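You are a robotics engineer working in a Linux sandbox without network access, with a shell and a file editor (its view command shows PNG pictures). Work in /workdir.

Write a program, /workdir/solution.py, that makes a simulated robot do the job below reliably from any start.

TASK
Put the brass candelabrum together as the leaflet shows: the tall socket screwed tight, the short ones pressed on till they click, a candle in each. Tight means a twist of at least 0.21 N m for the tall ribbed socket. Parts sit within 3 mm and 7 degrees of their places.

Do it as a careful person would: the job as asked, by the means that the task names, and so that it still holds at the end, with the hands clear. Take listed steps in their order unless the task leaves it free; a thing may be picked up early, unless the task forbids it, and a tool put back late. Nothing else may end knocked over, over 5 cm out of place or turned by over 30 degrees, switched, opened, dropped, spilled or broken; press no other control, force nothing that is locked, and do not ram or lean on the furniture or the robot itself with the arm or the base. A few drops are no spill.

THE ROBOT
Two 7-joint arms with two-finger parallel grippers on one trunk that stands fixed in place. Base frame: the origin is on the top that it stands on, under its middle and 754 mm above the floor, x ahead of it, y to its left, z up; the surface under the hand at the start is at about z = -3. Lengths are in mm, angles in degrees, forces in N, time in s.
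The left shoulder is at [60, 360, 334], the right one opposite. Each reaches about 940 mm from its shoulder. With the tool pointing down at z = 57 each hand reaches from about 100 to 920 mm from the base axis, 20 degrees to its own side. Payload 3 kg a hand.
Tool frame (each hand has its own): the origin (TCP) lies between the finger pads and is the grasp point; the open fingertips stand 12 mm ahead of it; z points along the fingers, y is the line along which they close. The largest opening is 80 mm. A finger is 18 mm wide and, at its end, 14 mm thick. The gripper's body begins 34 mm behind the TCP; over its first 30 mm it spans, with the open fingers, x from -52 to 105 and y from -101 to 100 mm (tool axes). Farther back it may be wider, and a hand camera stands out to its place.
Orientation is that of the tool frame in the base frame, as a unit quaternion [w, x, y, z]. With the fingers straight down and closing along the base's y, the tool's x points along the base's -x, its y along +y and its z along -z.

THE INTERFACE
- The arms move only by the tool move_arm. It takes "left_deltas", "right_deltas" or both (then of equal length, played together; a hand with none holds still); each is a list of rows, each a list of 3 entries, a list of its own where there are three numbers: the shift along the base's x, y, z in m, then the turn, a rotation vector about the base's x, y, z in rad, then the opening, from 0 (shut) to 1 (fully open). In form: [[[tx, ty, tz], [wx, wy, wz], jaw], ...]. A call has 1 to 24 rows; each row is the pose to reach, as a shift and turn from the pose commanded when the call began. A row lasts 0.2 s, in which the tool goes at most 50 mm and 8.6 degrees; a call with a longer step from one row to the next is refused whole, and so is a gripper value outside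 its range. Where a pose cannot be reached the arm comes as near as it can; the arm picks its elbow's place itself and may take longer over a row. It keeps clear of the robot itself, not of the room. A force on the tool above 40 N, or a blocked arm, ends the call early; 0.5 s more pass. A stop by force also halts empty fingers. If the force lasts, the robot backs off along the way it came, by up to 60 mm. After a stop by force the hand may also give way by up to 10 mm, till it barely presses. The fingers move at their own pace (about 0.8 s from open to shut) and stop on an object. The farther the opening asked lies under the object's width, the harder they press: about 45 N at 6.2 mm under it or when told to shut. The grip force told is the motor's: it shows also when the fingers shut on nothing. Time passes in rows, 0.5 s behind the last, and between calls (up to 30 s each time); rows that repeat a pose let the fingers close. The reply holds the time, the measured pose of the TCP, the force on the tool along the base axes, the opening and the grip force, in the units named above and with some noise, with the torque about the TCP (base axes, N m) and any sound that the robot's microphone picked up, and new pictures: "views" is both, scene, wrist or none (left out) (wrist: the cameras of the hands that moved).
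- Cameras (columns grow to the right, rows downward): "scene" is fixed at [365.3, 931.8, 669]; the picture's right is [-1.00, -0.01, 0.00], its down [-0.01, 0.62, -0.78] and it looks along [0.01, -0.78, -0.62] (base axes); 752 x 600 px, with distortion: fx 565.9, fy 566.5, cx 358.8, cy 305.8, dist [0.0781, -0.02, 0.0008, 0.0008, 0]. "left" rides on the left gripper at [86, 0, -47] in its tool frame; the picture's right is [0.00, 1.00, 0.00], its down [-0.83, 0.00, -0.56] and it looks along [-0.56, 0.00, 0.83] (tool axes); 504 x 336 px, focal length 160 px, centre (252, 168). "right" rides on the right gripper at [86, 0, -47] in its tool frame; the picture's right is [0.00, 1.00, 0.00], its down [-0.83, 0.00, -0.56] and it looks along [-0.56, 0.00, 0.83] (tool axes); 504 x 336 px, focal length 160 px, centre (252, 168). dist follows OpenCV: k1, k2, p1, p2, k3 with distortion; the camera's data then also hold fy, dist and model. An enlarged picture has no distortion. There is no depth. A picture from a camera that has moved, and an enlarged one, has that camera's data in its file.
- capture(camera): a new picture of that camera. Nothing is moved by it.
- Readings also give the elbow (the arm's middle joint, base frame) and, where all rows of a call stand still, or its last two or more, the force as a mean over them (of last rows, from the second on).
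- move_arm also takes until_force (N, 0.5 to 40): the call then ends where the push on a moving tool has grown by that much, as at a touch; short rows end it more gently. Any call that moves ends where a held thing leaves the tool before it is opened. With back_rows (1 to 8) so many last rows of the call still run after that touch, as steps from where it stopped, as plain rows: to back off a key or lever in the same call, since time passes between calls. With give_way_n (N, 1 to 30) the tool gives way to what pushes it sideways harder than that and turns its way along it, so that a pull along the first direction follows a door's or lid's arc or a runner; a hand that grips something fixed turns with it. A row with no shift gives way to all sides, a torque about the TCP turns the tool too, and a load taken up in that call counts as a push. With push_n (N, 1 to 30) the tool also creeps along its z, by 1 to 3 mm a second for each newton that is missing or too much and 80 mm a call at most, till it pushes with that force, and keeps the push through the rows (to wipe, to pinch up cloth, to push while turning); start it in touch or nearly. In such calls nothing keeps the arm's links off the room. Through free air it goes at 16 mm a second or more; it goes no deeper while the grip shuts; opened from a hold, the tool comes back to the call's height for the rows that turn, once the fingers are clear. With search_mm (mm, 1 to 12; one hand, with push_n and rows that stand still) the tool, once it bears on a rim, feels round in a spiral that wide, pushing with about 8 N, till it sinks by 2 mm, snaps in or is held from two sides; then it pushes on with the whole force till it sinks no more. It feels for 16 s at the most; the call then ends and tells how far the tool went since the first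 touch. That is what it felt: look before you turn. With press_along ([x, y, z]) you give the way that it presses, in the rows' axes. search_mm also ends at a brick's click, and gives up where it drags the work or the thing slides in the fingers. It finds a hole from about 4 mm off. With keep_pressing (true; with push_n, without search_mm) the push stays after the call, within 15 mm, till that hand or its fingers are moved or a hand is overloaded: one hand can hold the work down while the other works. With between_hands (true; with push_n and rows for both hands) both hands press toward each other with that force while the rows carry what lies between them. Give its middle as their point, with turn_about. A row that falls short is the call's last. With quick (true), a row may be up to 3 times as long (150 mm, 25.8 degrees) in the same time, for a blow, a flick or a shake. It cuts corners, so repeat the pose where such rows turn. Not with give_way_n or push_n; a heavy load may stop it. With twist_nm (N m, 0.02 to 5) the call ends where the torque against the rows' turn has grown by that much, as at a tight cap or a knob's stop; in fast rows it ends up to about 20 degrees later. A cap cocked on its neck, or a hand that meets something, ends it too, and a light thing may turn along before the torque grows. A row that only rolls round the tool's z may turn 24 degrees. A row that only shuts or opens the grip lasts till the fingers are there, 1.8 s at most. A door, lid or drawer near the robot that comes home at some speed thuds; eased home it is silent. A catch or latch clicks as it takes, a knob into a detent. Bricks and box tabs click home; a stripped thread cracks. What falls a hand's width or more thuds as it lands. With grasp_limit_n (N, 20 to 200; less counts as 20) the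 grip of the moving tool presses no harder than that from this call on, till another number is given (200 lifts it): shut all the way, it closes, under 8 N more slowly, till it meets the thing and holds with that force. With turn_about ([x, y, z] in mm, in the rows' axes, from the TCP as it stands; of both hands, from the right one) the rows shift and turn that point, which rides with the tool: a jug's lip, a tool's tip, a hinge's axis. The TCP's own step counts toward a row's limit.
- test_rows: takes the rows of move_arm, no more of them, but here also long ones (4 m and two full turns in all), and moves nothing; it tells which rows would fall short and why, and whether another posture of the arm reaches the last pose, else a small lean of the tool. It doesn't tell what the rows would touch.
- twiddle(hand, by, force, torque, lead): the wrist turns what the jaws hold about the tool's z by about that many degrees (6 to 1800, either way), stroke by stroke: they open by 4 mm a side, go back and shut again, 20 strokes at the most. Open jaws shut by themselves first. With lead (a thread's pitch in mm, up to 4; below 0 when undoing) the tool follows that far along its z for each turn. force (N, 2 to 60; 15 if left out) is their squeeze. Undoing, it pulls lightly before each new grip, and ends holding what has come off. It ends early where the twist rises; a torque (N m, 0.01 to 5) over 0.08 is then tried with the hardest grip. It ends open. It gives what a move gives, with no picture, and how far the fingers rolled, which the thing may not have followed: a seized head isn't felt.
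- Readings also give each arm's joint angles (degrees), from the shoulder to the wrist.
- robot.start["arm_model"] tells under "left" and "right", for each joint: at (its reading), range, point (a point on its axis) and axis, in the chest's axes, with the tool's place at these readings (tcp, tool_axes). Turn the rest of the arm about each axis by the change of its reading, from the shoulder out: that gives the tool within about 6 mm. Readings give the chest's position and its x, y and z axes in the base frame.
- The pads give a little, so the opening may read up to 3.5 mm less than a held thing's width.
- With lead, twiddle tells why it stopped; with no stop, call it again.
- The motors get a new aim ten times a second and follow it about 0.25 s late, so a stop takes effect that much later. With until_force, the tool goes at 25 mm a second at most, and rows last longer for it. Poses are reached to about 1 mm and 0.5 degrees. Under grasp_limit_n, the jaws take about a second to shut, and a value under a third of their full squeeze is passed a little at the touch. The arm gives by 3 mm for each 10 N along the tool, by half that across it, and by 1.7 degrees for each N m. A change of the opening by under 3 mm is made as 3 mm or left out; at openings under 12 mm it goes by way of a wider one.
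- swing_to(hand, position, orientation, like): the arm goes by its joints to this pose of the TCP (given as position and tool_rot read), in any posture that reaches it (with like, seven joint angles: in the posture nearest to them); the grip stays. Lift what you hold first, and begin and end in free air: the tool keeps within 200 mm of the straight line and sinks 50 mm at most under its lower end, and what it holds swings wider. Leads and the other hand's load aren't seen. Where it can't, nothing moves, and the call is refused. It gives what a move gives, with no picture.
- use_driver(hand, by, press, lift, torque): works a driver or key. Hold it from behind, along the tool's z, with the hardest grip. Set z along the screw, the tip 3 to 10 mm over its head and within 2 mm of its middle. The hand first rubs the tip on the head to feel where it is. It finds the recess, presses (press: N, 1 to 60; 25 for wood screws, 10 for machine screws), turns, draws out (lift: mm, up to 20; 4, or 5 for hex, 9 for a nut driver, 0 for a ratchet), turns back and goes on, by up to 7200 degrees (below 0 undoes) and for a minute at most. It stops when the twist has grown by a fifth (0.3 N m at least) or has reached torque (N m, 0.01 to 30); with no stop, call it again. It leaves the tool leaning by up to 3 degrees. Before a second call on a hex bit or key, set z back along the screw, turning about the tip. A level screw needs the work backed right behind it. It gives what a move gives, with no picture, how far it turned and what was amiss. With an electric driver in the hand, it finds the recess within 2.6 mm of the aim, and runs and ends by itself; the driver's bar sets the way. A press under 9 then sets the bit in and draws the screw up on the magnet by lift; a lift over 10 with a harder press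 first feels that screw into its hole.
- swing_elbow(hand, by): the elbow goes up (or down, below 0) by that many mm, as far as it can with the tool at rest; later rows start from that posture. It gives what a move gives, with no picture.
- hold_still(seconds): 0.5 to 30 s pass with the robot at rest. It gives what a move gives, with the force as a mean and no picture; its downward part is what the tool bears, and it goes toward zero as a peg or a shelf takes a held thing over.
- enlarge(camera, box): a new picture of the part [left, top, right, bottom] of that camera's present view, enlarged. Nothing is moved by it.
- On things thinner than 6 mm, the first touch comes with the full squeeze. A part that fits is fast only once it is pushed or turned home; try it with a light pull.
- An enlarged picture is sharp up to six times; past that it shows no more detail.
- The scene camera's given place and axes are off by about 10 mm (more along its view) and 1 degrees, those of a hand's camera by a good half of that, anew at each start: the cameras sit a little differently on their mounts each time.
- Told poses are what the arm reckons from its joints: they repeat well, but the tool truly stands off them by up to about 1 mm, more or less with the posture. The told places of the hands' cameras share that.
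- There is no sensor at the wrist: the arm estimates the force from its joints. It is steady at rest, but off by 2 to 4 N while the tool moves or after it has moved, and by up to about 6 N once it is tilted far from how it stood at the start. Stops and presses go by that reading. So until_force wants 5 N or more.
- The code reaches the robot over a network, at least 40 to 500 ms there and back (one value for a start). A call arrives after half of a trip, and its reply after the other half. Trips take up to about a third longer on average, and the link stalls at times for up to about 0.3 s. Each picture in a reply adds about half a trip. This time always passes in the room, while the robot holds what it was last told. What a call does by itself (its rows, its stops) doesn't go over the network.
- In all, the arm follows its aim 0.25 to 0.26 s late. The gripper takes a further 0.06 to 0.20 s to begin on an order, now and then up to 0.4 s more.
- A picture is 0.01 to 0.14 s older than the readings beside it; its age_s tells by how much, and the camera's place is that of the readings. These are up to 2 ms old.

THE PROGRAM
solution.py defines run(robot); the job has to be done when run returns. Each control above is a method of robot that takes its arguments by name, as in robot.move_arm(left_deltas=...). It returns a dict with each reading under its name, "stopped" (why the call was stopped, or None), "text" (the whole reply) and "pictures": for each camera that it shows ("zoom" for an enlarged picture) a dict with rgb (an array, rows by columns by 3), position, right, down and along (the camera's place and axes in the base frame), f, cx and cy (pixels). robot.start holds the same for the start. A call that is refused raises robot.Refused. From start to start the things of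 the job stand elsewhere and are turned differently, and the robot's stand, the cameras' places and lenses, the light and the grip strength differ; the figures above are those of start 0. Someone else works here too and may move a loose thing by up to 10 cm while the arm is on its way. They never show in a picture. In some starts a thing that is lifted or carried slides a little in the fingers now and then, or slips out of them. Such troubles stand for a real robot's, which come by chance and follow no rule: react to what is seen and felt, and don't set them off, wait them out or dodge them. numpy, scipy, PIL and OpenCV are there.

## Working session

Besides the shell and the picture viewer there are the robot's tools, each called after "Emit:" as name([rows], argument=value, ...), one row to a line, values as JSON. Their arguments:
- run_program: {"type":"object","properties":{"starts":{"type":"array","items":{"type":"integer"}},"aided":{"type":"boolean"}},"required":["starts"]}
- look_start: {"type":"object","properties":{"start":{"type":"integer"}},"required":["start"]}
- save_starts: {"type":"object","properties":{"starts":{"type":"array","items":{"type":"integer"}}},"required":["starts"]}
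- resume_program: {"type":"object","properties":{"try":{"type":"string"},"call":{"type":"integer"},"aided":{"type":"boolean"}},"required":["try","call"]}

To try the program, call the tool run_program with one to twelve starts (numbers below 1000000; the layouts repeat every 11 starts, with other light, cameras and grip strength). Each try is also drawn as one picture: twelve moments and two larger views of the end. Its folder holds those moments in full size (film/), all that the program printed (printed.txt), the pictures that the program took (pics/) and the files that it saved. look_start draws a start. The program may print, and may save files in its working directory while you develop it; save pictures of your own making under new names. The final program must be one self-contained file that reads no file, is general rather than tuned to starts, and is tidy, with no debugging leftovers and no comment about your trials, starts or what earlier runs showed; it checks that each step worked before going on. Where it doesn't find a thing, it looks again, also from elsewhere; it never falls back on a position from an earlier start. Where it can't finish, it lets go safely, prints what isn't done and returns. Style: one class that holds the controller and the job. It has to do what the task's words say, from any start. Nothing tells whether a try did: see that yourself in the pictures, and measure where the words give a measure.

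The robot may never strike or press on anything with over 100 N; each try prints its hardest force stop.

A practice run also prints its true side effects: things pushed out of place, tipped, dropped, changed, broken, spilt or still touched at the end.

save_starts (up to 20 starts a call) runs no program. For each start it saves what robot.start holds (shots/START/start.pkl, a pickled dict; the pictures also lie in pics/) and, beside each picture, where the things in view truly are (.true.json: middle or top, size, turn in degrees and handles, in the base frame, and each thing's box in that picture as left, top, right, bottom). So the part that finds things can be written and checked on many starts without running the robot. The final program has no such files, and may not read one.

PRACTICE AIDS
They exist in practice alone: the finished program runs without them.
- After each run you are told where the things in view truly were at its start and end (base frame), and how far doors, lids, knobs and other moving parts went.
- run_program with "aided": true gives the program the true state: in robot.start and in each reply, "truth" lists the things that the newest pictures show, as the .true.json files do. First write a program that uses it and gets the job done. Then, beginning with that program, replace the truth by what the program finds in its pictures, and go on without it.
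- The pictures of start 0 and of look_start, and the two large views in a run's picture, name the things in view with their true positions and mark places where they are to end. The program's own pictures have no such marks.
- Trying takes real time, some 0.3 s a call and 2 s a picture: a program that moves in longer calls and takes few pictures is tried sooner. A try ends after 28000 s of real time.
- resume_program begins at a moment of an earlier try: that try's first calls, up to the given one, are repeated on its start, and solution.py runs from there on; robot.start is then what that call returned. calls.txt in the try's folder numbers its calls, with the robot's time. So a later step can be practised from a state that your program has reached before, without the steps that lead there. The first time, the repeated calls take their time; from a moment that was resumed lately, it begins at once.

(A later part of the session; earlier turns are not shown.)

```bash
cd /workdir && cat src/d_arms.py src/e_job.py src/f_control.py
```

```text
# -------------------------------------------------------------------------------------- arms
# For keeping clear of things, a hand and an arm are balls (x, y, z, radius), their margin included.

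FINGER_BALLS = np.array([(x, y, z, 4) for x in (-5.5, 0, 5.5) for y, z in
                         ((4, 8), (10.5, 8), (4, 3), (10.5, 3), (4, -2), (11, -3), (14.5, -9), (18.5, -15), (22, -21))]
                        + [(x, 19, -29, 9) for x in (-3, 3)])
BODY_BALLS = np.array([(0, y, -49, 19) for y in np.linspace(-88, 88, 17)]
                      + [(x, y, -40, 8) for x in (-10, 10) for y in (-7, 0, 7)]
                      + [(0, y, z, 27) for y in np.linspace(-80, 80, 7) for z in (-64, -84)]
                      + [(-38, y, z, 20) for y in (-8, 8) for z in (-62, -82)]
                      + [(x, y, z, 15) for x, z in ((86, -57), (95, -70)) for y in (-9, 9)]
                      + [(72, 0, -84, 16), (50, 0, -96, 16)]
                      + [(x, y, -126, 24) for x in (-14, 14) for y in (-70, 70)]
                      + [(0, 0, z, 56) for z in (-135, -170, -205, -245)])


def hand_balls(opening):
    finger = FINGER_BALLS + (0, opening / 2, 0, 0)
    return np.vstack([finger, finger * (1, -1, 1, 1), BODY_BALLS])


def load_balls(kind, grip):
    """Balls round a held part, in the tool's frame."""
    form = SHAPES[kind]
    radius = form.half.min()
    centres = lattice(form.half - radius, max(form.half.max() - radius, 1) / np.ceil(form.half.max() / radius))
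    if kind == "pan":
        centres = centres[np.linalg.norm(centres, axis=1) < form.radius - 3]
    return np.c_[carry(grip, centres + form.middle), np.full(len(centres), 1.3 * radius)]


def placed(balls, tools):
    return balls[:, :3] @ np.swapaxes(tools[:, :3, :3], 1, 2) + tools[:, None, :3, 3]


def kinematics(model, joints):
    """Points on the joints' axes, the axes and the tool's pose, for each row of joint angles."""
    links, points, axes = np.tile(model.chest, (len(joints), 1, 1)), [], []
    for point, axis, angles in zip(model.point, model.axis, np.radians(joints - model.at).T):
        points.append(links[:, :3, :3] @ point + links[:, :3, 3])
        axes.append(links[:, :3, :3] @ axis)
        links[:, :3, :3] = links[:, :3, :3] @ Rotation.from_rotvec(np.outer(angles, axis)).as_matrix()
        links[:, :3, 3] = points[-1] - links[:, :3, :3] @ point
    return np.stack(points, 1), np.stack(axes, 1), links @ frame(model.tcp, model.tool_axes.T)


def link_balls(model, joints):
    """Centres of balls of 65 mm radius along the upper arm, and along the elbow and forearm."""
    points, axes, _ = (np.swapaxes(part, 0, 1) for part in kinematics(model, joints))
    forearm = axes[4] * np.sign((model.point[3] - model.point[4]) @ model.axis[4])
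    inward = -axes[5] * np.sign(model.axis[5, 1] * model.point[0, 1])
    upper = [points[1] + s * axes[1] for s in (-65, 65)]
    upper += [points[1] + s * (points[2] - points[1]) for s in (0.25, 0.5, 0.75)]
    lower = [points[3] + s * axes[3] for s in (-45, 45)] + [points[4] + s * forearm for s in (0, 160, 250, 330)]
    lower += [points[4] + s * forearm + bulge * inward for s, bulge in ((0, 70), (80, 70), (160, 55))]
    return np.stack(upper, 1), np.stack(lower, 1)


def follow(model, joints, goals, rounds):
    """Joint angles that reach the goals by the least motion, as the robot finds them, and what is missed."""
    for _ in range(rounds):
        points, axes, tools = kinematics(model, joints)
        jacobian = np.concatenate([np.cross(axes, tools[:, None, :3, 3] - points) / 1000, axes], 2)
        miss = twist_between(tools, goals) / (1000, 1000, 1000, 1, 1, 1)
        normal = np.swapaxes(jacobian, 1, 2) @ jacobian + 1e-5 * np.eye(6)
        step = np.degrees(jacobian @ np.linalg.solve(normal, miss[..., None]))[..., 0]
        joints = joints + step / np.maximum(1, np.abs(step).max(1, keepdims=True) / 15)
    return joints, np.linalg.norm(miss, axis=1)


def postures(model, goals):
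    """Joint angles with the elbow up for each goal, and how many degrees they stay from the joints' ends."""
    away = goals[:, :3, 3] - 200 * goals[:, :3, 2] - carry(model.chest, model.point[0])
    joints = np.tile([0.0, 15, 0, 135, 0, 30, 0], (len(goals), 1))
    joints[:, 0] = heading(away.T) * model.axis[0, 2]
    relative = np.swapaxes(kinematics(model, joints)[2], 1, 2) @ goals
    roll = heading([relative[:, 0, 0] + relative[:, 1, 1], relative[:, 1, 0] - relative[:, 0, 1]])
    joints[:, 6] = roll * (model.axis[6] @ model.tool_axes[2])
    joints, miss = follow(model, joints, goals, 14)
    joints[:, 6] = (joints[:, 6] - model.range[6].mean() + 180) % 360 + model.range[6].mean() - 180
    return joints, np.where(miss < 0.003, leeway(model, joints), -1.0)


def leeway(model, joints):
    return np.minimum(joints - model.range[:, 0], model.range[:, 1] - joints).min(-1)


# ------------------------------------------------------------------------------------- parts
# count: how many there are; rests: the tilts at which it can lie; holds: heights of the pads on its axis, each
# with the width that the fingers meet there; lean: how far the hand may lean from its axis while it is fitted.

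PARTS = {
    "column": Record(count=1, rests=(0, 92.5, 180), holds=((69, 32), (29, 35)), lean=60),
    "arm": Record(count=2, rests=(0,), holds=((12.5, 32),), lean=15),
    "ball": Record(count=1, rests=(0, 54, 90, 180), holds=((15, 36),), lean=60),
    "pan": Record(count=5, rests=(0, 90, 180), holds=((11.5, 44), (12.7, 44), (13.8, 44), (-4.8, 44)), lean=35),
    "tall socket": Record(count=1, rests=(0, 90, 180), holds=((44, 30), (22, 33)), lean=60),
    "short socket": Record(count=4, rests=(0, 90, 180), holds=((30, 30), (23, 30)), lean=60),
    "candle": Record(count=5, rests=(0, 90), holds=((76, 21), (62, 21)), lean=60),
}
ROLLS = (24, 95, 136)  # a fallen arm can lie across an edge, on its side or on its pegs
LEANS = [0, 180] + [side * lean for side in (1, -1) for lean in (15, 25, 35, 45, 52, *range(60, 180, 15))]
PAD = frame(-3 * Z)  # the TCP, seen from the middle of the pads
TIGHT = 0.21  # N m
PITCH = 1.25  # of the stem's thread
TRIES = 8
VARIANTS = 25  # of each grip, for narrow spots
PLAY = 8  # the fingers open by so much more than a part's width
CUP = 24  # how deep a candle stands in its socket
DRAG = 35  # how far a part is slid out of a corner
DOWN = [0, 0, -1]
FLAT = ("table", "tray")
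WORK_AREA = np.array((260, 90, 0)), (290, 600, 0)
CAMERA = frame((86, 0, -47), np.transpose([Y, (-0.8264, 0, -0.5631), (-0.5631, 0, 0.8264)]))
FOCUS, PICTURE = 160, np.array((504, 336))
STATIONS = [(420, 300, 350, -170, 0), (430, 380, 350, -10, 34), (330, 120, 350, 45, 18)]


def resting(kind, place, tilt, yaw):
    """The pose of a part that lies, tilted and turned, with its middle over a place."""
    form, lean = SHAPES[kind], turn(X, tilt)
    corners = np.array([(0, -r, z) for _, profile in form.lathes for r, z in profile]) - form.middle
    return frame(place - carry(lean, corners)[:, 2].min() * Z) @ turn(Z, yaw) @ lean @ frame(-form.middle)


def allowance(item):
    """What is added to a part's score: arms and standing candles show faint edges; a pan on edge fits any line."""
    upright = abs(item.pose[2, 2]) > 0.5
    return {"arm": 0.1, "candle": 0.1 * upright, "pan": -0.1 * (not upright)}.get(item.kind, 0)


@lru_cache(None)
def grips(kind, variant=0):
    """The ways to hold a part: its pose in the tool's frame, the width between the fingers and the hand's lean.

    A skew grip lets a lying part swivel as it likes, so it serves only to carry it with the same side up.
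    The variants are turned and shifted a little, for narrow spots. Pads set square on a socket can cling to it.
    """
    form, ways = SHAPES[kind], []
    spin, tip, aside, up = np.random.default_rng(variant).uniform(-1, 1, 4) * (7.5, 6, 4.5, 3) * bool(variant)
    pad = PAD @ frame(min(form.radius - 13.5, 0) * Z)  # a thin part lies nearer to the fingertips
    yaws = (-25, 25) if kind == "arm" else (0,)  # held straight, an arm's end would cover the camera
    for (rank, (height, width)), lean, yaw in product(enumerate(PARTS[kind].holds), LEANS, yaws):
        tool = turn(Z, yaw + spin) @ pointing((aside, 0, height + up * min(abs(lean) / 35, 1)), 0, lean + tip) @ pad
        cost = rank / 2 + abs(lean) / 40 + 8 * (abs(lean) > 140) + 8 * ("socket" in kind and lean % 90 == 0)
        ways.append(Record(pose=inverse(tool), width=width, lean=abs(lean), skew=False, cost=cost))
    yaws = range(-75, 76, 15) if "socket" in kind else (0,) if kind in ("ball", "column") else ()
    for yaw, side, tilt in product(yaws, (0, 180), range(-45, 46, 15)):
        tool = frame(form.middle) @ turn(X, -90) @ pointing((4 + up / 3) * Z, yaw + side + spin, tilt + tip) @ PAD
        width = min(4 * np.ceil(np.abs(tool[:3, 1]) @ form.half / 2), 80 - PLAY)
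        ways.append(Record(pose=inverse(tool), width=width, lean=180, skew=True, cost=5 if yaw else 3 if tilt else 11))
    return [way for way in ways if (room(BODY_BALLS[:, :3], [thing(kind, way.pose)]) > BODY_BALLS[:, 3]).all()]


def make_seat(kind, guide, offset, depth, after=()):
    """The place of a part at an offset from its guide, which it first meets depth mm higher.

    after are the seats to look at before it is filled. A socket is caught once it can't simply be lifted off,
    and fast once it is tight or has clicked.
    """
    return Record(**vars(thing(kind, guide.pose @ offset)), guide=guide, offset=offset, depth=depth, after=after,
                  caught=False, fast=False, attempts=0)


def tip_of(seat):
    return carry(seat.pose, seat.depth * Z)


def is_on(item, seat):
    """Whether a part is on a seat, or stuck on its way there."""
    return item.kind == seat.kind and rod_distance(item.pose[:3, 3], seat.pose[:3, 3], tip_of(seat)) < 10


def spins(kind):
    """The turns that leave a part looking the same."""
    flips = [np.eye(4)] + [frame(SHAPES[kind].height * Z) @ turn(X, 180)] * (kind == "ball")
    return np.array([flip @ turn(Z, angle) for flip in flips for angle in range(0, 360, 180 if kind == "arm" else 15)])


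class Assembler:
    """The controller of both arms, what it knows of the table, and the job.

    A step that did not work raises RuntimeError; the job then looks again and tries anew.
    """

    def __init__(self, robot):
        self.robot = robot
        self.arms = []
        for name in ("left", "right"):
            model = Record(**{key: np.array(value, float) for key, value in robot.start["arm_model"][name].items()})
            model.chest = frame(robot.start["chest position"], np.transpose(robot.start["chest axes"]))
            side = np.sign(model.point[0, 1])
            self.arms.append(Record(name=name, model=model, side=side, mount=np.eye(4), jaw=80.0, held=None, grip=None,
                                    rest=pointing((430, 660 * side, 420), 40 * side, 0), resting=False, body=[],
                                    barred=None, trail=[]))
        self.fixtures = [thing("post", np.eye(4))]
        self.fixtures += [thing(kind, frame(arm.model.point[0] * (1, 1, 0)))
                          for arm in self.arms for kind in ("arm base", "arm guard")]
        self.loose, self.built, self.trays, self.rack, self.foot = [], [], [], None, None
        self.seat = None  # the seat to which a part is on its way
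        self.tried, self.searched = [], []  # tool poses and places that are better not tried again
        self.read(robot.start)

    # ------------------------------------------------------------------------------ moving

    def read(self, reply):
        for arm in self.arms:
            if f"{arm.name}_position" in reply:
                axes = Rotation.from_quat(np.roll(reply[f"{arm.name}_tool_rot"], -1)).as_matrix()
                arm.pose = frame(reply[f"{arm.name}_position"], axes)
                arm.joints = np.array(reply[f"{arm.name}_joint angles"])
                arm.force, arm.torque = (np.array(reply[f"{arm.name}_{key}"]) for key in ("force", "ft_torque"))
                arm.opening = reply[f"{arm.name}_opening"]
        sounds = [sound for sound in ("snap", "click", "pop") if sound in str(reply.get("heard"))]
        if sounds and self.seat:
            self.seat.caught = "pop" not in sounds
        return reply

    @staticmethod
    def rows(arm, poses):
        twists = twist_between(arm.pose, np.array(poses))
        for before, rotation in zip(twists[:, 3:], twists[1:, 3:]):
            if before @ rotation < -4:  # past half a turn: go on the same way round
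                rotation -= 2 * np.pi * unit(rotation)
        return {f"{arm.name}_deltas": [[(t[:3] / 1000).tolist(), t[3:].tolist(), arm.jaw / 80] for t in twists]}

    def play(self, arm, poses, slack=3.5, **options):
        """Moves through the poses, one a row, and gives the last reply; only a stop that was asked for is allowed."""
        for first in range(0, len(poses), 24):
            some = poses[first:first + 24]
            reply = self.read(self.robot.move_arm(**self.rows(arm, some), **options))
            stop = reply["stopped"]
            if arm.held and (arm.opening < 5 or "left the tool" in str(stop)):
                lost, arm.held = arm.held, None
                raise RuntimeError(f"the {lost.kind} slipped out of the hand")
            if any("out of reach" in key for key in reply) and apart(arm.pose, some[-1]) > slack:
                raise RuntimeError("the arm fell short of its goal")
            if stop and (not options or "limit" in stop and "push_n" not in options):
                raise RuntimeError(stop)
            if stop:
                break
        return reply

    def glide(self, arm, goal, step=12.0, **options):
        """Moves straight to the goal, and tells whether the hand was stopped on the way."""
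        return bool(self.play(arm, line(arm.pose, goal, step), **options)["stopped"])

    def set_jaw(self, arm, opening):
        arm.jaw = float(np.clip(opening, 0, 80))
        self.play(arm, [arm.pose] * 3)

    def things(self, *but):
        return [item for item in self.fixtures + self.built + self.loose if item not in but]

    @staticmethod
    def bulk(arm):
        """Balls round a hand as it is now, with what it holds."""
        load = [load_balls(arm.held.kind, arm.grip)] if arm.held else []
        return np.vstack([hand_balls(max(arm.opening, arm.jaw))] + load)

    def gaps(self, arm, tools, balls, joints=None, ignore=()):
        """For each tool pose, how far (up to 25 mm) each ball and, with joints, the arm stays from everything."""
        centres, radii, own = placed(balls, tools), balls[:, 3], np.zeros((len(tools), 0))
        if joints is not None:
            upper, lower = link_balls(arm.model, joints)
            body = placed(BODY_BALLS, tools)[:, :, None]
            own = (np.linalg.norm(body - upper[:, None], axis=3).min(2) - BODY_BALLS[:, 3] - 65).min(1, initial=25)
            centres, radii = np.concatenate([centres, lower], 1), np.r_[radii, np.full(lower.shape[1], 65)]
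        things = self.things(*ignore) + [part for other in self.arms if other is not arm for part in other.body]
        return np.c_[room(centres, things, radii + 25) - radii, own]

    def clearance(self, arm, tools, balls, joints=None, ignore=()):
        return self.gaps(arm, np.array(tools), balls, joints, ignore).min(1)

    def ease(self, arm, tools, balls, ignore=()):
        """A cost for standing in each pose: low with room and far from the joints' ends, infinite if impossible."""
        cost = np.full(len(tools), np.inf)
        for some in np.array_split(np.arange(len(tools)), 1 + len(tools) // 500):
            some = some[self.clearance(arm, tools[some], balls, ignore=ignore) > 1]
            if len(some):
                joints, spare = postures(arm.model, tools[some])
                gaps = self.gaps(arm, tools[some], balls, joints, ignore)
                good = (spare > 2) & (gaps.min(1) > 1)
                cost[some[good]] = (15 / spare[good] + 3 * np.linalg.norm(1 / gaps[good] - 1 / 25, axis=1)
                                    + np.abs(joints - arm.joints)[good].max(1) / 300)
        for pose in self.tried:
            cost += 3 * np.exp(-np.sum(((tools - pose) / (0.6, 0.6, 0.6, 70)) ** 2, axis=(1, 2)))
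        return cost

    @staticmethod
    def arches(arm, goal, balls):
        """Ways to the goal that follow the joints' straight way, lifted to several heights."""
        end = postures(arm.model, goal[None])[0][0]
        share = np.linspace(0, 1, 8 + int(np.abs(end - arm.joints).max() / 3))
        course = kinematics(arm.model, arm.joints + np.outer(share, end - arm.joints))[2]
        errors = twist_between(course[[0, -1]], np.array([arm.pose, goal]))
        course = np.array([nudged(pose, (1 - s, s) @ errors) for pose, s in zip(course, share)])
        lowest = (placed(balls, course)[..., 2] - balls[:, 3]).min(1)
        far = np.linalg.norm((goal - arm.pose)[:2, 3]) > 120
        floors = [z for z in (60, 130, 200, 270, 340) if z > lowest.min() and (z > 100 or not far)]
        if not far or lowest.min() > 130:
            yield course
        for floor, rise, fall in product(floors, (1e-6, 0.35), (1e-6, 0.35)):
            lifted = course.copy()
            ramp = np.clip(np.minimum((share + 1e-6) / rise, (1 + 1e-6 - share) / fall), 0, 1)
            lifted[:, 2, 3] += np.maximum(floor - lowest, 0) * ramp
            yield np.array([arm.pose] + line(arm.pose, lifted[0], 10) + list(lifted[1:]) + line(lifted[-1], goal, 10))

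    def route(self, arm, goal, beyond=()):
        """The rows of a free way to the goal, slow where it is low or narrow; the poses beyond must be in reach."""
        balls = self.bulk(arm)
        least = min(2, self.clearance(arm, [arm.pose, goal], balls).min() - 1)
        ways = []
        for way in self.arches(arm, goal, balls):
            gaps = ndimage.minimum_filter1d(self.clearance(arm, way, balls), 3)[1:]
            if gaps.min() > least:
                moves = np.linalg.norm(twist_between(way[:-1], way[1:]).reshape(-1, 2, 3), axis=2)
                sinking = -np.diff(np.minimum(way[:, 2, 3], 110))
                rows = 1e-6 + np.max([moves @ (1, 100) / np.clip(2 * gaps, 6, 40), 7.7 * moves[:, 1], sinking / 6], 0)
                ways.append((rows @ (1 + 20 / np.maximum(gaps, 1)), way, np.r_[0, np.cumsum(rows)]))
        for _, way, times in sorted(ways, key=lambda entry: entry[0]):
            marks = np.interp(np.linspace(0, times[-1], int(times[-1]) + 2)[1:-1], times, np.arange(len(way)))
            poses = [nudged(way[int(m)], m % 1 * twist_between(way[int(m)], way[int(m) + 1])) for m in marks] + [goal]
            if self.can_follow(arm, poses + list(beyond)):
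                return poses
        return None

    def can_follow(self, arm, poses):
        """Whether the joints stay in their ranges and the arm stays clear on the way through the poses."""
        if poses[-1] is arm.barred:
            return False
        joints = [arm.joints[None]]
        for pose in poses:
            joints.append(follow(arm.model, joints[-1], pose, 3)[0])
        joints = np.vstack(joints)
        spare = leeway(arm.model, joints)
        gaps = self.clearance(arm, [arm.pose] + poses, BODY_BALLS, joints)
        if spare.min() < min(1.5, spare[0] - 0.2) or gaps.min() < min(0, gaps[0] - 1):
            return False
        reply = self.robot.test_rows(**self.rows(arm, poses[::-(len(poses) // 24 + 1)][::-1]))
        if "no clear posture" in reply["text"] and poses[-1] is not arm.rest:
            arm.barred = poses[-1]
        return not any("would fall short" in key for key in reply)

    def travel(self, arm, goal, beyond=()):
        """Takes the hand to the goal, with the other arm out of the way; tells whether there was a way."""
        for other in self.arms:
            if other is not arm and goal is not arm.rest:
                self.rest(other)
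        self.raise_elbow(arm)
        poses = self.route(arm, goal, beyond)
        for _ in range(2):
            if not poses and self.clearance(arm, [arm.pose], self.bulk(arm), arm.joints[None])[0] < 7:
                self.back_off(arm)
                poses = self.route(arm, goal, beyond)
        if poses:
            arm.resting, arm.trail = False, [] if arm.resting else arm.trail + [arm.pose]
            self.play(arm, poses)
        return bool(poses)

    def raise_elbow(self, arm):
        """Brings the elbow back up where it has strayed, if the hand has room."""
        elbows = kinematics(arm.model, np.vstack([arm.joints, postures(arm.model, arm.pose[None])[0]]))[0][:, 3]
        strayed = np.linalg.norm(elbows[0] - elbows[1]) > 70 and elbows[0, 2] < elbows[1, 2] - 3
        if strayed and self.clearance(arm, [arm.pose], hand_balls(arm.opening))[0] > 10:
            with suppress(self.robot.Refused):
                self.read(self.robot.swing_elbow(hand=arm.name, by=200))

    def back_off(self, arm):
        """Moves the hand a step, in the direction in which it gains the most room."""
        goals = np.array([shifted(arm.pose, 25 * way) for way in unit(lattice((1, 1, 1), 1)) if way.any()])
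        joints = follow(arm.model, np.tile(arm.joints, (len(goals), 1)), goals, 4)[0]
        gaps = np.c_[self.gaps(arm, goals, self.bulk(arm), joints), 2 * leeway(arm.model, joints)]
        least = min(2, self.clearance(arm, [arm.pose], self.bulk(arm))[0] - 1)
        for goal in goals[np.argsort(np.exp(-gaps / 8).sum(1) - goals[:, 2, 3] / 100)]:
            poses = line(arm.pose, goal, 4)
            if self.clearance(arm, poses, self.bulk(arm)).min() > least and self.can_follow(arm, poses):
                self.play(arm, poses, np.inf, until_force=12)
                return

    def unwind(self, arm):
        """Swings a twisted arm back into its usual posture, if the hand is high above everything."""
        usual = postures(arm.model, arm.pose[None])[0][0]
        if arm.pose[2, 3] > 400 and np.abs(usual - arm.joints).max() > 60:
            orientation = np.roll(Rotation.from_matrix(arm.pose[:3, :3]).as_quat(), 1)
            with suppress(self.robot.Refused):
                self.read(self.robot.swing_to(hand=arm.name, position=arm.pose[:3, 3].tolist(),
                                              orientation=orientation.tolist(), like=usual.tolist()))

    def retreat(self, arm):
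        """Takes the hand into the open, or else as far back along its trail as it can; tells whether it moved."""
        stops = [pointing((450, 330 * arm.side, 380), 0, 0)] + arm.trail
        for index in np.flatnonzero(self.clearance(arm, stops, self.bulk(arm)) > 5):
            if self.travel(arm, stops[index]):
                arm.trail = stops[1:index]
                return True
        return False

    def rest(self, arm):
        """Takes an arm aside and notes the room that it takes up there."""
        for attempt in range(TRIES):
            if arm.resting:
                return
            if attempt and not self.retreat(arm):
                self.back_off(arm)
                self.unwind(arm)
            arm.resting = self.travel(arm, arm.rest)
            centres = np.vstack([*np.concatenate(link_balls(arm.model, arm.joints[None]), 1),
                                 carry(arm.pose, lattice((50, 50, 0), 50) - 50 * Z)])
            arm.body = [Record(form=shape(rods=[(centre, centre, 80) for centre in centres]), pose=np.eye(4))]
        if not arm.resting:
            raise RuntimeError(f"the {arm.name} arm finds no way out")
```

```bash
cd /workdir && cat src/g_seeing.py src/h_survey.py src/i_search.py
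```

```text
    # ------------------------------------------------------------------------------ seeing

    @staticmethod
    def fingers(arm):
        return [thing("finger", arm.pose @ np.diag((1, side, 1, 1)) @ frame(arm.opening / 2 * Y)) for side in (-1, 1)]

    def view(self, arm, picture):
        told = frame(picture["position"], np.transpose([picture[key] for key in ("right", "down", "along")]))
        return Record(rgb=cv2.GaussianBlur(picture["rgb"], (0, 0), 0.8), f=picture["f"], cx=picture["cx"],
                      cy=picture["cy"], arm=arm, tool=arm.pose, told=told, pose=told @ arm.mount, fields={},
                      blinds=self.fingers(arm))

    def look(self, arm, point, span):
        """An enlarged view that shows span mm round a point, from top to bottom."""
        x, y, z = carry(inverse(arm.pose @ CAMERA @ arm.mount), point)
        half = np.clip(round(FOCUS * span / 4 / max(z, 20)), 14, 84) * np.array((3, 2))
        centre = np.clip(np.round(PICTURE / 2 + FOCUS * np.array((x, y)) / max(z, 20)), half, PICTURE - half)
        reply = self.robot.enlarge(camera=arm.name, box=np.r_[centre - half, centre + half].astype(int).tolist())
        return self.view(arm, reply["pictures"]["zoom"])

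    def glances(self, arm, point, span):
        """Views of a point from a step to either side, past the fingers and what they hold."""
        home, balls, views = arm.pose, self.bulk(arm), []
        least = min(4, self.clearance(arm, [home], balls)[0] - 0.5)
        blinds = self.fingers(arm) + ([thing(arm.held.kind, home @ arm.grip)] if arm.held else [])
        marks, eye = point + lattice((8, 8, 8), 8), (home @ CAMERA)[:3, 3]
        for side in (1, -1):
            steps = [home[:3, :3] @ (ahead, side * aside, 0) + up * Z
                     for ahead, aside, up in product((0, 30, -30), (32, 50, 20), (0, 25))]
            cost = [hidden(marks - step, eye, blinds).mean() + rank / 30 for rank, step in enumerate(steps)]
            for best in np.argsort(cost):
                poses = line(home, shifted(home, steps[best]), 11)
                if self.clearance(arm, poses, balls).min() > least and self.can_follow(arm, poses):
                    self.play(arm, line(arm.pose, home, 11) * bool(views) + poses)
                    views.append(self.look(arm, point, span))
                    break
        self.glide(arm, home)
        return views if len(views) == 2 else views + [self.look(arm, point, span)]

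    def panorama(self, arm):
        """A sharp view of all that the camera shows above the fingers, joined from six enlarged ones."""
        tiles = [[self.robot.enlarge(camera=arm.name, box=(np.tile(PICTURE // 3, 2) * (i, j, i + 1, j + 1)).tolist())
                  ["pictures"]["zoom"] for i in range(3)] for j in range(2)]
        whole = np.vstack([np.hstack([tile["rgb"] for tile in row]) for row in tiles])
        return self.view(arm, dict(tiles[0][0], rgb=whole))

    def overlook(self, arm, stations):
        """Panoramas from high over the table; stations are given for the left side."""
        poses = (pointing((x, y * arm.side, z), yaw * arm.side, tilt) for x, y, z, yaw, tilt in stations)
        return [self.panorama(arm) for pose in poses if self.travel(arm, pose)]

    def find_furniture(self, wide, near):
        """Finds the cameras' true mounts, the trays, the foot, the rack and the leaflet."""
        for view in near:
            view.marks, view.blinds = [thing("finger edges", finger.pose) for finger in view.blinds], []
            offsets = lattice((24, 24, 24), 2)
            best = offsets[match(view.marks, [view], (), offsets, 1.5).argmax()]
            view.arm.mount = inverse(view.told) @ shifted(view.told, -best)
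            log("coarse mount", view.arm.mount[:3, 3])  #D
        for view in wide + near:
            view.pose = view.told @ view.arm.mount

        def best(kind, places, yaws, reach, grain):
            guesses = [thing(kind, place @ turn(Z, yaw)) for place in places for yaw in yaws]
            return best_matches(guesses, wide, (), lattice(reach, grain), grain)[0]

        trays = [best("tray", [frame((310, y, -4))], range(-45, 45, 4), (150, 200, 0), 8) for y in (350, -200)]
        self.foot = best("foot", [frame((300, 70, -4))], [0], (200, 250, 0), 5)
        align(wide, near, trays + [self.foot], (14, 9, 5))
        log("coarse", [(t.score, t.pose[:3, 3], heading(t.pose[:3, 0])) for t in trays + [self.foot]])  #D
        align(wide, near, trays + [self.foot], (3, 2))
        level = self.foot.pose[2, 3]
        sides = [tray.pose @ turn(Z, yaw) @ frame((0, 100, 11)) for tray in trays for yaw in (0, 90, 180, 270)]
        rack = best("full rack", sides, (-3, 0, 3), (40, 40, 0), 3)
        leaflet = best("leaflet", [frame((500, -50, level))], range(-45, 46, 3), (150, 200, 0), 8)
        leaflet = best("leaflet", [leaflet.pose], range(-4, 5), (30, 150, 0), 4)
        for item in (rack, leaflet):
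            fit([item], wide, (), (10, 5, 2), (8, 8, 1), (0, 0, 3))
        for tray, side in zip(trays, (1, -1)):
            tray.pose[2, 3] += 0.8  # its rounded edges show lower than its top
            self.fixtures.append(thing("clutter", tray.pose @ frame(side * (SHAPES["tray"].radius + 510) * Y)))
        self.trays, self.rack, self.built = trays, thing("rack", rack.pose), [self.foot]
        self.fixtures += trays + [thing("table", frame(level * Z)), self.rack, thing("leaflet room", leaflet.pose)]
        show("furniture", wide[1::3], trays + [self.foot, rack, leaflet])  #D

    def survey(self):
        """Looks over the table with both hands and finds everything on it."""
        unknown = [thing("clutter", frame((600, y, 0))) for y in (-600, 0, 600)]
        self.fixtures += unknown
        wide, near = [], []
        for arm in self.arms:
            arm.jaw = 40.0
            self.glide(arm, shifted(arm.pose, (400 - arm.pose[2, 3]) * Z), 40)
        for arm in self.arms[::-1]:
            wide += self.overlook(arm, STATIONS)
            near.append(self.look(arm, arm.pose[:3, 3], 100))
        self.rest(self.arms[0])
        self.find_furniture(wide, near)
        self.fixtures = [item for item in self.fixtures if item not in unknown]
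        self.persist(self.search, wide, *WORK_AREA)

    def screens(self, *but):
        """The things that can hide a part."""
        return [item for item in self.things(*but) if item.kind not in FLAT + ("clutter", "arm guard")]

    def showing(self, views, point, *but):
        """Those of the views in which nothing hides a point."""
        return [view for view in views if project(view, point)[2]
                and not hidden(point[None], view.pose[:3, 3], self.screens(*but) + view.blinds)[0]]

    def ground(self, places):
        """The height of the table or tray under each place."""
        gaps = np.array([np.abs(carry(inverse(tray.pose), places))[..., :2].max(-1) for tray in self.trays])
        heights = np.array([tray.pose[2, 3] for tray in self.trays])
        return heights[gaps.argmin(0)] + SHAPES["tray"].height * (gaps.min(0) < SHAPES["tray"].radius)

    def missing(self, kinds=PARTS):
        known = [item.kind for item in self.loose + self.built + [arm.held for arm in self.arms if arm.held]]
        return [kind for kind in kinds if known.count(kind) < PARTS[kind].count]

    def forget(self, *items):
        """Drops loose parts from what is known; to be believed again they have to show more clearly."""
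        self.loose = [item for item in self.loose if item not in items]
        self.searched += [middle(item) for item in items]

    def distrust(self, place):
        """How much more clearly a part has to show at a place that was searched in vain."""
        return 0.12 * sum(np.linalg.norm((place - other)[:2]) < 20 for other in self.searched)

    def refit(self, item, views, *but):
        """Corrects the pose of a loose part by the views, and gives the share of its edges that they bear out."""
        others = self.screens(item, *but)
        score = fit([item], views, others, (4, 2, 1), (3, 3, 1.5), (5, 5, 8))
        place = np.r_[middle(item)[:2], self.ground(middle(item))]
        for tilt in PARTS[item.kind].rests:
            flat = resting(item.kind, place, tilt, heading(item.pose[:3, 2]) + 90)
            if angle_between(flat[:3, 2], item.pose[:3, 2]) < 5 and abs(flat[2, 3] - item.pose[2, 3]) < 3:
                item.pose = flat @ turn(Z, heading(item.pose[:3, 0] @ flat[:3, :3]))
                return fit([item], views, others, (1.5, 1), (2, 2, 0.5), (0.1, 0.1, 3))
        return score

    def identify(self, place, views, kinds, spread=0, propped=False):
        """The missing part of one of these kinds that best fits what the views show near a place, with its score.

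        It may lie spread mm aside. A propped part may lie at any tilt, on an edge or on another thing.
        """
        views = sorted(self.showing(views, place + 10 * Z), key=lambda view: apart(view.pose, frame(place)))[:4]
        if len(views) < 2:
            return Record(score=0.35)
        heights = set(np.round(self.ground(place + lattice((20, 20, 0), 20))))
        found = []
        for kind in self.missing(kinds):
            grain, reach = (2.5, 20) if propped or kind == "arm" else (1.8, 9 + 0.6 * SHAPES[kind].half.max())
            offsets = lattice([max(reach, spread)] * 2 + [14 * propped], grain + 0.2) + 11 * propped * Z
            astride, fallen = kind in ("ball", "pan") and len(heights) > 1, kind == "arm" and (spread or propped)
            leaning = (74, 106) if kind == "candle" else range(10, 180, 16)
            for tilt in (*PARTS[kind].rests, *(ROLLS if fallen else leaning if propped else [24, 162] * astride)):
                yaws = range(0, 360 if tilt else 180, 3 if kind == "arm" else 15 if tilt % 180 else 360)
                guesses = [thing(kind, resting(kind, np.r_[place[:2], z], tilt, yaw)) for z in heights for yaw in yaws]
                found += best_matches(guesses, views[:3], (), offsets, grain)[:2]
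            for size in (1, 0.5, 0.25) if fallen else ():
                first = max((item for item in found if item.kind == kind), key=lambda item: item.score)
                guesses = [thing(kind, first.pose @ nudged(np.eye(4), np.r_[0, 0, 0, size * angles]))
                           for angles in lattice((1, 1, 1), 1) * np.radians((16, 3, 3))]
                found += best_matches(guesses, views[:3], (), size * lattice((6, 6, 6), 2), 1.5 + size)[:1]
        enough = max(0.3, max(item.score for item in found) - 0.2)
        for item in found:
            item.score = (item.score + 3 * self.refit(item, views)) / 4 if item.score > enough else item.score / 2
            item.score += allowance(item)
            item.score *= room(middle(item), self.screens() + self.trays) > item.form.half.min() - 4
            if item.kind == "candle":  # from behind other candles it would borrow their edges
                item.score *= min(exposure(item, views, self.screens()) / 0.8, 1)
        best = max(found, key=lambda item: item.score)
        log("identify", place, best.kind, "%.2f" % best.score, middle(best), best.pose[:3, 2], propped)  #D
        return best

    def check_rack(self, views):
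        """Notes the missing candles that stand in the rack."""
        candles = [thing("candle", self.rack.pose @ frame(x * X)) for x in RACK_HOLES]
        candles = [candle for candle in candles if room(middle(candle), self.screens()) > 0]
        for candle in candles:
            seen = self.missing(["candle"]) and len(self.showing(views, middle(candle))) > 1
            if seen and fit([candle], views, candles + self.screens()) > 0.45 + self.distrust(middle(candle)):
                self.loose.append(candle)
            if seen:  #D
                log("rack", middle(candle), candle in self.loose, "%.2f" % fit([thing("candle", candle.pose)], views, [c for c in candles + self.screens() if c is not candle]))  #D

    def search(self, views, centre, reach, plain=()):
        """Notes the missing parts that lie within reach of a place; doubtful spots are looked at from close by.

        Parts of the plain kinds are also sought where nothing stands out by its colour.
        """
        self.check_rack(views)
        grid = centre + lattice(reach, 3).reshape(2 * (reach[0] // 3) + 1, -1, 3)
        grid[..., 2] = self.ground(grid) + 8
        spots = [Record(place=place, kinds=kinds, promise=tint, spread=0)
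                 for kinds in (["candle"], [kind for kind in PARTS if kind != "candle"]) if self.missing(kinds)
                 for tint, place in blobs(views, grid, self.screens(), "candle" in kinds)]
        tiles = sorted(grid[16::33, 16::33].reshape(-1, 3), key=lambda place: np.linalg.norm(place - centre))
        spots += [Record(place=place, kinds=plain, promise=0, spread=52) for place in tiles]

        def is_open(spot):
            return self.missing(spot.kinds) and room(spot.place, self.screens()) > 8

        for spot in filter(is_open, spots):
            item = self.identify(spot.place, views, spot.kinds, spot.spread)
            if spot.spread and item.score > 0.45:
                spot.place = middle(item)
            spot.promise += item.score - self.distrust(spot.place)
            if item.score > 0.6 + self.distrust(spot.place):
                self.loose.append(item)
        doubts = sorted((spot for spot in spots if spot.promise > 0.45), key=lambda spot: -spot.promise)
        for spot in islice(filter(is_open, doubts), 5 + 3 * len(self.missing())):
            self.searched.append(spot.place)
            sights = self.close_ups(spot.place, 200 if self.missing(["arm", "candle"]) else 110)
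            near = next(sights, [])
            log("doubt", spot.place, "%.2f" % spot.promise)  #D
            item = self.identify(spot.place, near, spot.kinds)
            if item.score < 0.62:
                item = self.identify(spot.place, near, spot.kinds, propped=True)
            show("doubt", near, [item] * hasattr(item, "pose"), self.screens())  #D
            if item.score > 0.62 or item.score > 0.47 and self.refit(item, next(sights, [])) + allowance(item) > 0.47:
                log("accepted")  #D
                self.loose.append(item)
                self.searched.pop()

    def viewpoints(self, place, floor=150):
        """Takes a hand to one view of a place after another, each from another side, and yields its arm there."""
        arm = min(self.arms, key=lambda arm: (not arm.held, abs(arm.model.point[0, 1] - place[1]) + 200 * arm.resting))
        tools = [pointing((0, 0, 0), yaw, tilt) for yaw in range(0, 360, 30) for tilt in (-15, 5, 30, 55)]
        aims = [CAMERA @ turn(X, angle) @ frame(far * Z) for angle in (0, 20) for far in (170, 220, 300, 400)]
        tools = np.array([shifted(tool, place - (tool @ aim)[:3, 3]) for tool in tools for aim in aims])
        sights = (tools @ CAMERA)[:, :3, 3] - place
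        ring = place + lattice((30, 30, 0), 30) + 10 * Z
        cost = self.ease(arm, tools, self.bulk(arm) + (0, 0, 0, 20)) + np.linalg.norm(sights, axis=1) / 100
        cost += [8 * hidden(ring, place + sight, self.screens()).mean() + 2 * unit(sight)[2] for sight in sights]
        cost[(tools[:, 2, 3] < floor) | (tools[:, 0, 3] < 30)] = np.inf
        while np.isfinite(cost.min()):
            best = cost.argmin()
            if self.travel(arm, tools[best]):
                self.tried.append(arm.pose)
                yield arm
                cost += np.maximum(45 - angle_between(sights, sights[best]), 0) / 6
            cost[best] = np.inf

    def look_around(self, place, floor=150):
        """Panoramas of a place from three sides."""
        return [self.panorama(arm) for arm in islice(self.viewpoints(place, floor), 3)]

    def close_ups(self, place, span):
        """Yields pairs of enlarged views of a place, from up to three sides."""
        for arm in islice(self.viewpoints(place), 3):
            yield self.glances(arm, place, span)

    def review(self, centre, reach=(170, 170, 0), views=None, plain=("arm", "candle")):
        """Forgets the loose parts near a place that are no longer there, and searches there for what is missing."""
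        views = views or self.look_around(np.r_[centre[:2], self.ground(centre)])
        for item in list(self.loose):
            point = middle(item)
            good = self.showing(views, point, item)
            if len(good) > 1 and (np.abs(point - centre) < reach)[:2].all() and self.refit(item, good) < 0.42:
                log("gone", item.kind, point)  #D
                self.loose.remove(item)
        self.search(views, centre, reach, plain)
        show("review", views[:2], self.loose, self.screens())  #D
```

```bash
cd /workdir && cat src/j_hands.py
```

```text
    # ---------------------------------------------------------------------------- handling

    def stances(self, arm, kind, poses, ways, ignore, lift=20):
        """Tool poses that hold a part in each pose, by each grip and from each side, and what they cost.

        The hand must be free to draw back from there, and to rise by lift.
        """
        spun = np.array(poses)[:, None, None] @ spins(kind)
        tools = spun @ inverse(np.array([way.pose for way in ways]))[:, None]
        levers = (tools - spun @ frame(SHAPES[kind].middle))[..., :2, 3]
        tilts = angle_between(tools[..., :3, 2], -Z)
        widths, skew, cost = np.array([(way.width, way.skew, way.cost) for way in ways]).T[..., None]
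        cost = cost + (tilts / 35) ** 2
        cost[(tilts > 66) | (np.linalg.norm(levers, axis=-1) > 25) | (skew > 0) & (spun[..., 2, 1] < 0.97)] = np.inf
        moves = (0, 0, 1), (25, 0, 0), (55, 0, 0.3), (0, lift, 0.3)
        for (back, up, weight), width in product(moves, set(widths.flat)):
            alive = np.isfinite(cost) & (widths == width)
            moved = frame(up * Z) @ tools[alive] @ frame(-back * Z)
            cost[alive] += (weight + 0.01) * self.ease(arm, moved, hand_balls(width + PLAY), ignore)
        return tools, cost

    def plans(self, items, goals, onward=0.0, lean=180, variants=1):
        """The ways to take one of the parts and set it into one of the goal poses; onward is what each goal adds."""
        kind, found = items[0].kind, []
        ways = [way for variant in range(variants) for way in grips(kind, variant) if way.lean <= lean]
        for arm in self.arms if len(goals) else ():
            setting = {}
            for item in items:
                tools, taking = (part[0] for part in self.stances(arm, kind, [item.pose], ways, [item]))
                usable = cheapest(taking.min(1), 12)
                new = [w for w in usable if w not in setting]
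                if new:
                    cost = self.stances(arm, kind, goals, [ways[w] for w in new], items * (len(items) == 1), 50)[1]
                    setting.update(zip(new, cost.min(2).T))
                for w in usable:
                    costs = setting[w] + onward + [apart(item.pose, goal) / 150 for goal in goals]
                    found += [Record(cost=taking[w, s] + costs.min(), arm=arm, item=item, tool=tools[w, s], way=ways[w],
                                     goals=[goals[g] for g in cheapest(costs)]) for s in cheapest(taking[w], 2)]
        return sorted((plan for plan in found if np.isfinite(plan.cost)), key=lambda plan: plan.cost)[:12]

    def stopovers(self, kind, targets=(), avoid=()):
        """Poses on free spots of the trays, and what it costs to take a part on from each, to the targets if given."""
        spots = np.vstack([carry(tray.pose, lattice((105, 105, 0), 21) + tray.form.height * Z) for tray in self.trays])
        space = room(spots + 15 * Z, self.screens(), 90) - SHAPES[kind].half[0]
        cost = 100 / np.maximum(space, 1) + 300 / np.maximum(room(spots + 80 * Z, self.screens(), 150), 1)
        cost[space < 25] = np.inf
        for place in [self.foot.pose[:3, 3], *avoid]:
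            cost += np.maximum(240 - np.linalg.norm(spots - place, axis=1), 0) / 15
        poses = []
        for _ in range(6):
            spot = spots[cost.argmin()]
            if np.isfinite(cost.min()):
                poses += [resting(kind, spot, tilt, yaw) for tilt in PARTS[kind].rests if tilt % 90 < 10
                          for yaw in range(0, 360, 45 if tilt % 180 else 360)]
            cost += np.maximum(150 - np.linalg.norm(spots - spot, axis=1), 0) / 40
        if not poses:
            return [], np.zeros(0)
        ways = [way for way in grips(kind) if not way.skew]
        stance = np.hstack([self.stances(arm, kind, poses, ways, ())[1].min(2) for arm in self.arms])
        ending = np.tile([0 if way.lean <= PARTS[kind].lean else np.inf for way in ways], 2)
        if len(targets):
            ending += np.hstack([self.stances(arm, kind, targets, ways, (), 50)[1].min((0, 2)) for arm in self.arms])
        onward = np.full(len(poses), np.inf)
        for _ in range(3):
            onward = (stance + np.minimum(ending, (stance + onward[:, None]).min(0))).min(1) + 3
        return poses, onward

    def in_the_way(self, items):
        """The loose neighbours to clear away so that one of the parts can be grasped, and that part."""
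        options = []
        for item, arm in product(items, self.arms):
            ways = [way for variant in range(VARIANTS) for way in grips(item.kind, variant)]
            tools, cost = (part[0] for part in self.stances(arm, item.kind, [item.pose], ways, self.loose))
            for w, s in zip(*np.unravel_index(cheapest(cost.ravel(), 200), cost.shape)):
                balls = hand_balls(ways[w].width + PLAY)
                swept = placed(balls, np.array([shifted(tools[w, s], 20 * Z)]
                                               + [tools[w, s] @ frame(-back * Z) for back in (0, 25, 55)]))
                others = [other for other in self.loose
                          if other is not item and (room(swept, [other], 60) - balls[:, 3]).min() < 2]
                options += [(cost[w, s] + 15 * len(others), others, item)] * bool(others)
        return min(options, key=lambda option: option[0], default=(0, [], None))[1:]

    def approach(self, arm, hover, beyond):
        """Comes to a pose over and beside the hover pose; tells whether there was a way."""
        away = unit(hover[:3, 3] - beyond[:3, 3])
        firsts = np.array([shifted(hover, back * away) @ frame(aside * Y)
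                           for back, aside in ((45, 50), (45, -50), (25, 30), (25, -30), (25, 0))])
        balls = self.bulk(arm)
        least = min(4, self.clearance(arm, [hover], balls)[0] - 0.5)
        cost = self.ease(arm, firsts, balls) + (0, 0, 1, 1, 3)
        for best in cheapest(cost):
            down = line(firsts[best], hover, 12)
            if self.clearance(arm, down, balls).min() > least and self.travel(arm, firsts[best], down + [beyond]):
                return True
        return False

    def descend(self, arm, goal, step=12.0, force=12):
        """Moves straight to the goal, and stops if something is in the way."""
        if self.glide(arm, goal, step, until_force=force):
            if apart(arm.pose, goal) > 3:
                raise RuntimeError("the hand met something on its way")
            self.glide(arm, shifted(arm.pose, Z))

    def confirm(self, arm, item):
        """A fresh view of a loose part; one that is not there any more is forgotten."""
        view = self.look(arm, middle(item), 2 * item.form.half.max() + 40)
        if self.showing([view], middle(item), item) and self.refit(thing(item.kind, item.pose), [view], item) < 0.4:
            show("gone " + item.kind, [view], [item], self.screens())  #D
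            self.forget(item)
            raise RuntimeError(f"the {item.kind} is not where it was")
        return view

    def reach(self, plan):
        """Brings the fingers to a part as planned, by a fresh look at it; tells whether there was a way."""
        arm, item = plan.arm, plan.item
        log("plan", item.kind, arm.name, "%.1f" % plan.cost, plan.tool[:3, 3], "z", plan.tool[:3, 2], "x", plan.tool[:3, 0], "lean", plan.way.lean, "to", plan.goals[0][:3, 3], plan.goals[0][:3, 2])  #D
        item.pose, hold = plan.tool @ plan.way.pose, inverse(plan.way.pose)
        load = load_balls(item.kind, plan.way.pose)
        back = frame(min(np.min(load[:, 2] - load[:, 3]) - 20, -20) * Z)
        arm.jaw = plan.way.width + PLAY
        if not self.approach(arm, plan.tool @ back, plan.tool):
            return False
        first = self.confirm(arm, item)
        self.descend(arm, plan.tool @ back)
        views = [first, self.confirm(arm, item)]
        self.refit(item, views)
        log("refit", twist_between(plan.tool, item.pose @ hold) * np.repeat((1, 57.3), 3))  #D
        show("take " + item.kind, views, [item], self.screens())  #D
        self.glide(arm, item.pose @ hold @ back, 5)
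        self.descend(arm, item.pose @ hold, 4, 8)
        return True

    def take(self, plans):
        """Grasps a part by the first of the plans to which there is a way, and gives that plan."""
        plan = next(filter(self.reach, plans), None)
        if plan:
            arm, item, way = plan.arm, plan.item, plan.way
            self.set_jaw(arm, 0)
            if not (2 * item.form.half.min() - 4 if way.skew else way.width) - 4.5 < arm.opening < way.width + 2.5:
                raise RuntimeError(f"the fingers did not close on the {item.kind}")
            self.loose.remove(item)
            arm.held, arm.grip, arm.skew = item, inverse(arm.pose) @ item.pose, way.skew
        return plan

    def touches(self, item, points, tilts, steps, onward=(0,), cants=(0,)):
        """The ways to set the shut fingertips onto one of a part's points, and to go on by one of the steps.

        The hand may tilt, and cant to the side, by the given angles; onward is what each step adds to the cost.
        """
        options = list(product(points, range(0, 360, 15), tilts, cants))
        tools = np.array([pointing(point, yaw, tilt) @ turn(X, cant) @ frame(np.sign((tilt, -cant, -1)) * (9, 14, 12))
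                          for point, yaw, tilt, cant in options])
        for arm in self.arms:
            ease = partial(self.ease, arm, balls=hand_balls(0), ignore=[item])
            cost = ease(tools) + 3 * arm.resting + [abs(cant) / 2 for *_, cant in options]
            some = cheapest(cost, 400)
            cost[some] += ease(tools[some] @ frame(-25 * Z)) + ease(tools[some] @ frame(-50 * Z)) / 10
            for step, more in zip(steps, onward):
                total = cost[some] + ease(frame(step - 5 * Z) @ tools[some]) + more
                for i in cheapest(total, 30):
                    tool, tilt = tools[some[i]], options[some[i]][2]
                    yield Record(cost=total[i], arm=arm, item=item, tool=tool, step=step,
                                 goals=[item.pose],  #D
                                 way=Record(pose=inverse(tool) @ item.pose, width=-PLAY, lean=tilt))

    def slides(self, item):
        """The ways to slide a low part toward where it can be grasped."""
        axis = item.pose[:3, 2]
        lying = abs(axis[2]) < 0.4
        length, height = item.form.half[[2, 1] if lying else [1, 2]]
        if height > 21 or not lying and abs(axis[2]) < 0.9:
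            return []
        yaws = (0, -13, 13, 167, 180, 193) if lying else range(0, 360, 30)  # sideways it would roll
        balls, things = load_balls(item.kind, item.pose), self.screens(item) + self.trays
        least = min(room(balls[:, :3], things).min(), item.form.half.min()) - 2
        steps, onward = [], []
        for step in (DRAG * turn(Z, heading(axis) + yaw)[:3, 0] for yaw in yaws):
            free = list(takewhile(lambda n: room(balls[:, :3] + n * step, things).min() > least, (0.5, 1, 2, 3, 4)))
            if free:
                poses = [shifted(item.pose, n * step) for n in free]
                cost = np.min([self.stances(arm, item.kind, poses, grips(item.kind), [item])[1].min((1, 2))
                               for arm in self.arms], 0)
                hope = min(np.min(cost + 15 * np.array(free)), 150 - room(middle(item) + step + 25 * Z, things))
                steps += [n * step for n in free[:2]]
                onward += [hope - 30 * n + 500 * self.distrust(middle(item) + (n + 0.2) * step) for n in free[:2]]
        if lying:
            tops = [middle(item) + share * length * axis + height * Z for share in (0.2, -0.6, 0.6)]
        else:
            tops = carry(item.pose, (length - 7) * unit(lattice((1, 1, 0), 1)) + 2 * height * (axis[2] > 0) * Z)
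        return self.touches(item, tops + 2 * Z, range(-38, 66, 6), steps, onward, (0, -15, 15, -30, 30))

    def rolls(self, item):
        """The ways to right a fallen arm by its hub: from its side it is pushed over, else drawn by its top edge."""
        axis, hub = item.pose[:3, 2], carry(item.pose, 8 * Z)
        step = -unit(axis * (1, 1, 0))
        if abs(axis[2]) > 0.45:
            edge = hub + 8 * np.sign(axis[2]) * axis + item.form.radius * unit(Z - axis[2] * axis) - 3 * step
            plans = self.touches(item, [edge], (-30, -20, 20, 30), [DRAG * step])
        else:
            plans = self.touches(item, [hub + 7 * Z - 28 * step], [0], [48 * step + 7 * Z])
        return [plan for plan in plans if axis[2] < 0.99 and abs(plan.tool[:3, 1] @ step) < 0.14]

    def drag(self, items):
        """Moves a part that can't be grasped under the shut fingertips; tells whether one of them could be reached."""
        plans = [plan for item in items for plan in (self.rolls if item.kind == "arm" else self.slides)(item)]
        plan = next(filter(self.reach, sorted(plans, key=lambda plan: plan.cost)[:60]), None)
        if plan:
            arm, item = plan.arm, plan.item
            log("drag", middle(item), plan.step)  #D
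            if plan.step[2]:
                self.glide(arm, shifted(arm.pose, plan.step), 2, until_force=12)
            else:
                push = 8 + max(float(arm.force[2]), -3)
                self.glide(arm, shifted(arm.pose, -12 * Z), 1, until_force=5)
                rows = [arm.pose] * 5 + line(arm.pose, shifted(arm.pose, plan.step), 2)
                self.play(arm, rows, push_n=push, press_along=DOWN)
            self.withdraw(arm)
            self.forget(item)
            self.review(middle(item))
        return bool(plan)

    def withdraw(self, arm):
        """Lifts a held part till it is free, or draws the empty hand back till it is."""
        way = Z if arm.held else -arm.pose[:3, 2]
        poses = [shifted(arm.pose, far * way) for far in range(20, 170, 10)]
        balls = load_balls(arm.held.kind, arm.grip) if arm.held else np.vstack([hand_balls(0), self.bulk(arm)])
        balls = balls[balls[:, 2] > -10] if not arm.held else balls
        self.glide(arm, poses[np.argmax(self.clearance(arm, poses, balls) > 8)], 8, slack=np.inf)

    def measure_grip(self, arm):
        """Finds how the held part sits between the fingers now."""
        item = thing(arm.held.kind, arm.grip)
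        spans = [2 * item.form.half.max() + 35] + [60] * (item.kind == "arm")
        views = [self.look(arm, carry(arm.pose, middle(item)), span) for span in spans]
        for each in chain(views, *(view.blinds for view in views)):
            each.pose = inverse(arm.pose) @ each.pose
        item.pose[1, 3] -= middle(item)[1]
        guesses = [thing(item.kind, turn(Y, angle) @ item.pose) for angle in range(-24, 25, 4)]
        guesses = [item] + best_matches(guesses, views, (), lattice((10, 0, 14), 1), 1)[:2]
        for guess in guesses:
            guess.score = fit([guess], views, (), (3, 1.5, 1), (2, 0.3, 2), (0.5, 4, 4 if item.kind == "arm" else 0.5))
        item.score += 0.04
        best = max(guesses, key=lambda guess: guess.score)
        log("grip", np.array([g.score for g in guesses]), twist_between(arm.grip, best.pose) * np.repeat((1, 57.3), 3))  #D
        show("grip " + item.kind, views, [best])  #D
        if best.score < 0.35:
            raise RuntimeError(f"the {item.kind} is not seen in the hand")
        arm.grip = best.pose

    def bring(self, arm, targets, tip=None):
        """Carries the held part over one of the targets, or over their tip; gives that target as turned, and a view."""
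        self.withdraw(arm)
        way = Record(pose=arm.grip, width=arm.opening + 1, skew=arm.skew, cost=0)
        tools, cost = self.stances(arm, arm.held.kind, targets, [way], (), 50)
        tools, cost = tools.reshape(-1, 4, 4), (cost + 2 * np.arange(len(targets))[:, None, None]).ravel()
        for best in cheapest(cost, 8):
            target = tools[best] @ arm.grip
            hover = shifted(tools[best], 15 * Z if tip is None else (tip[2] + 12 - target[2, 3]) * Z)
            log("bring %.1f" % cost[best], tools[best][:3, 3], tools[best][:3, 2], tools[best][:3, 0])  #D
            if self.approach(arm, hover, tools[best]):
                view = self.look(arm, target[:3, 3] if tip is None else tip - 10 * Z, 80)
                self.descend(arm, hover)
                return target, view
        raise RuntimeError(f"there is no way to bring the {arm.held.kind} to its place")

    def let_go(self, arm):
        """Opens the fingers and draws them back; the part is loose again, where the hand left it."""
        item, arm.held = arm.held, None
        item.pose = arm.pose @ arm.grip
        self.loose.append(item)
        self.set_jaw(arm, arm.opening + PLAY + 1)
        self.withdraw(arm)
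        return item

    def set_down(self, arm, targets):
        """Stands or lays the held part on a tray."""
        target, _ = self.bring(arm, targets)
        if not arm.skew:
            self.measure_grip(arm)
        tool = target @ inverse(arm.grip)
        self.glide(arm, shifted(tool, 5 * Z), 5)
        self.glide(arm, shifted(tool, -3 * Z), 1, until_force=5)
        log("down", twist_between(tool, arm.pose) * np.repeat((1, 57.3), 3))  #D
        self.let_go(arm).pose = target

    def draw_back(self):
        """Takes both hands off what they last worked on."""
        for arm in self.arms:
            if not arm.held and arm.jaw < arm.opening - 3:
                self.set_jaw(arm, arm.opening + PLAY)
            if not arm.resting:
                self.withdraw(arm)

    def empty_hands(self):
        """Sets a held part down on a free spot or where it came from; at worst, gently on what is below it."""
        for arm in (arm for arm in self.arms if arm.held):
            poses, onward = self.stopovers(arm.held.kind)
            for _ in range(3):
                with suppress(RuntimeError):
                    if arm.held:
                        self.set_down(arm, [poses[i] for i in np.argsort(onward)] + [arm.held.pose])
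            if arm.held:
                self.glide(arm, shifted(arm.pose, -arm.pose[2, 3] * Z), 5, slack=np.inf, until_force=7)
                self.let_go(arm)
```

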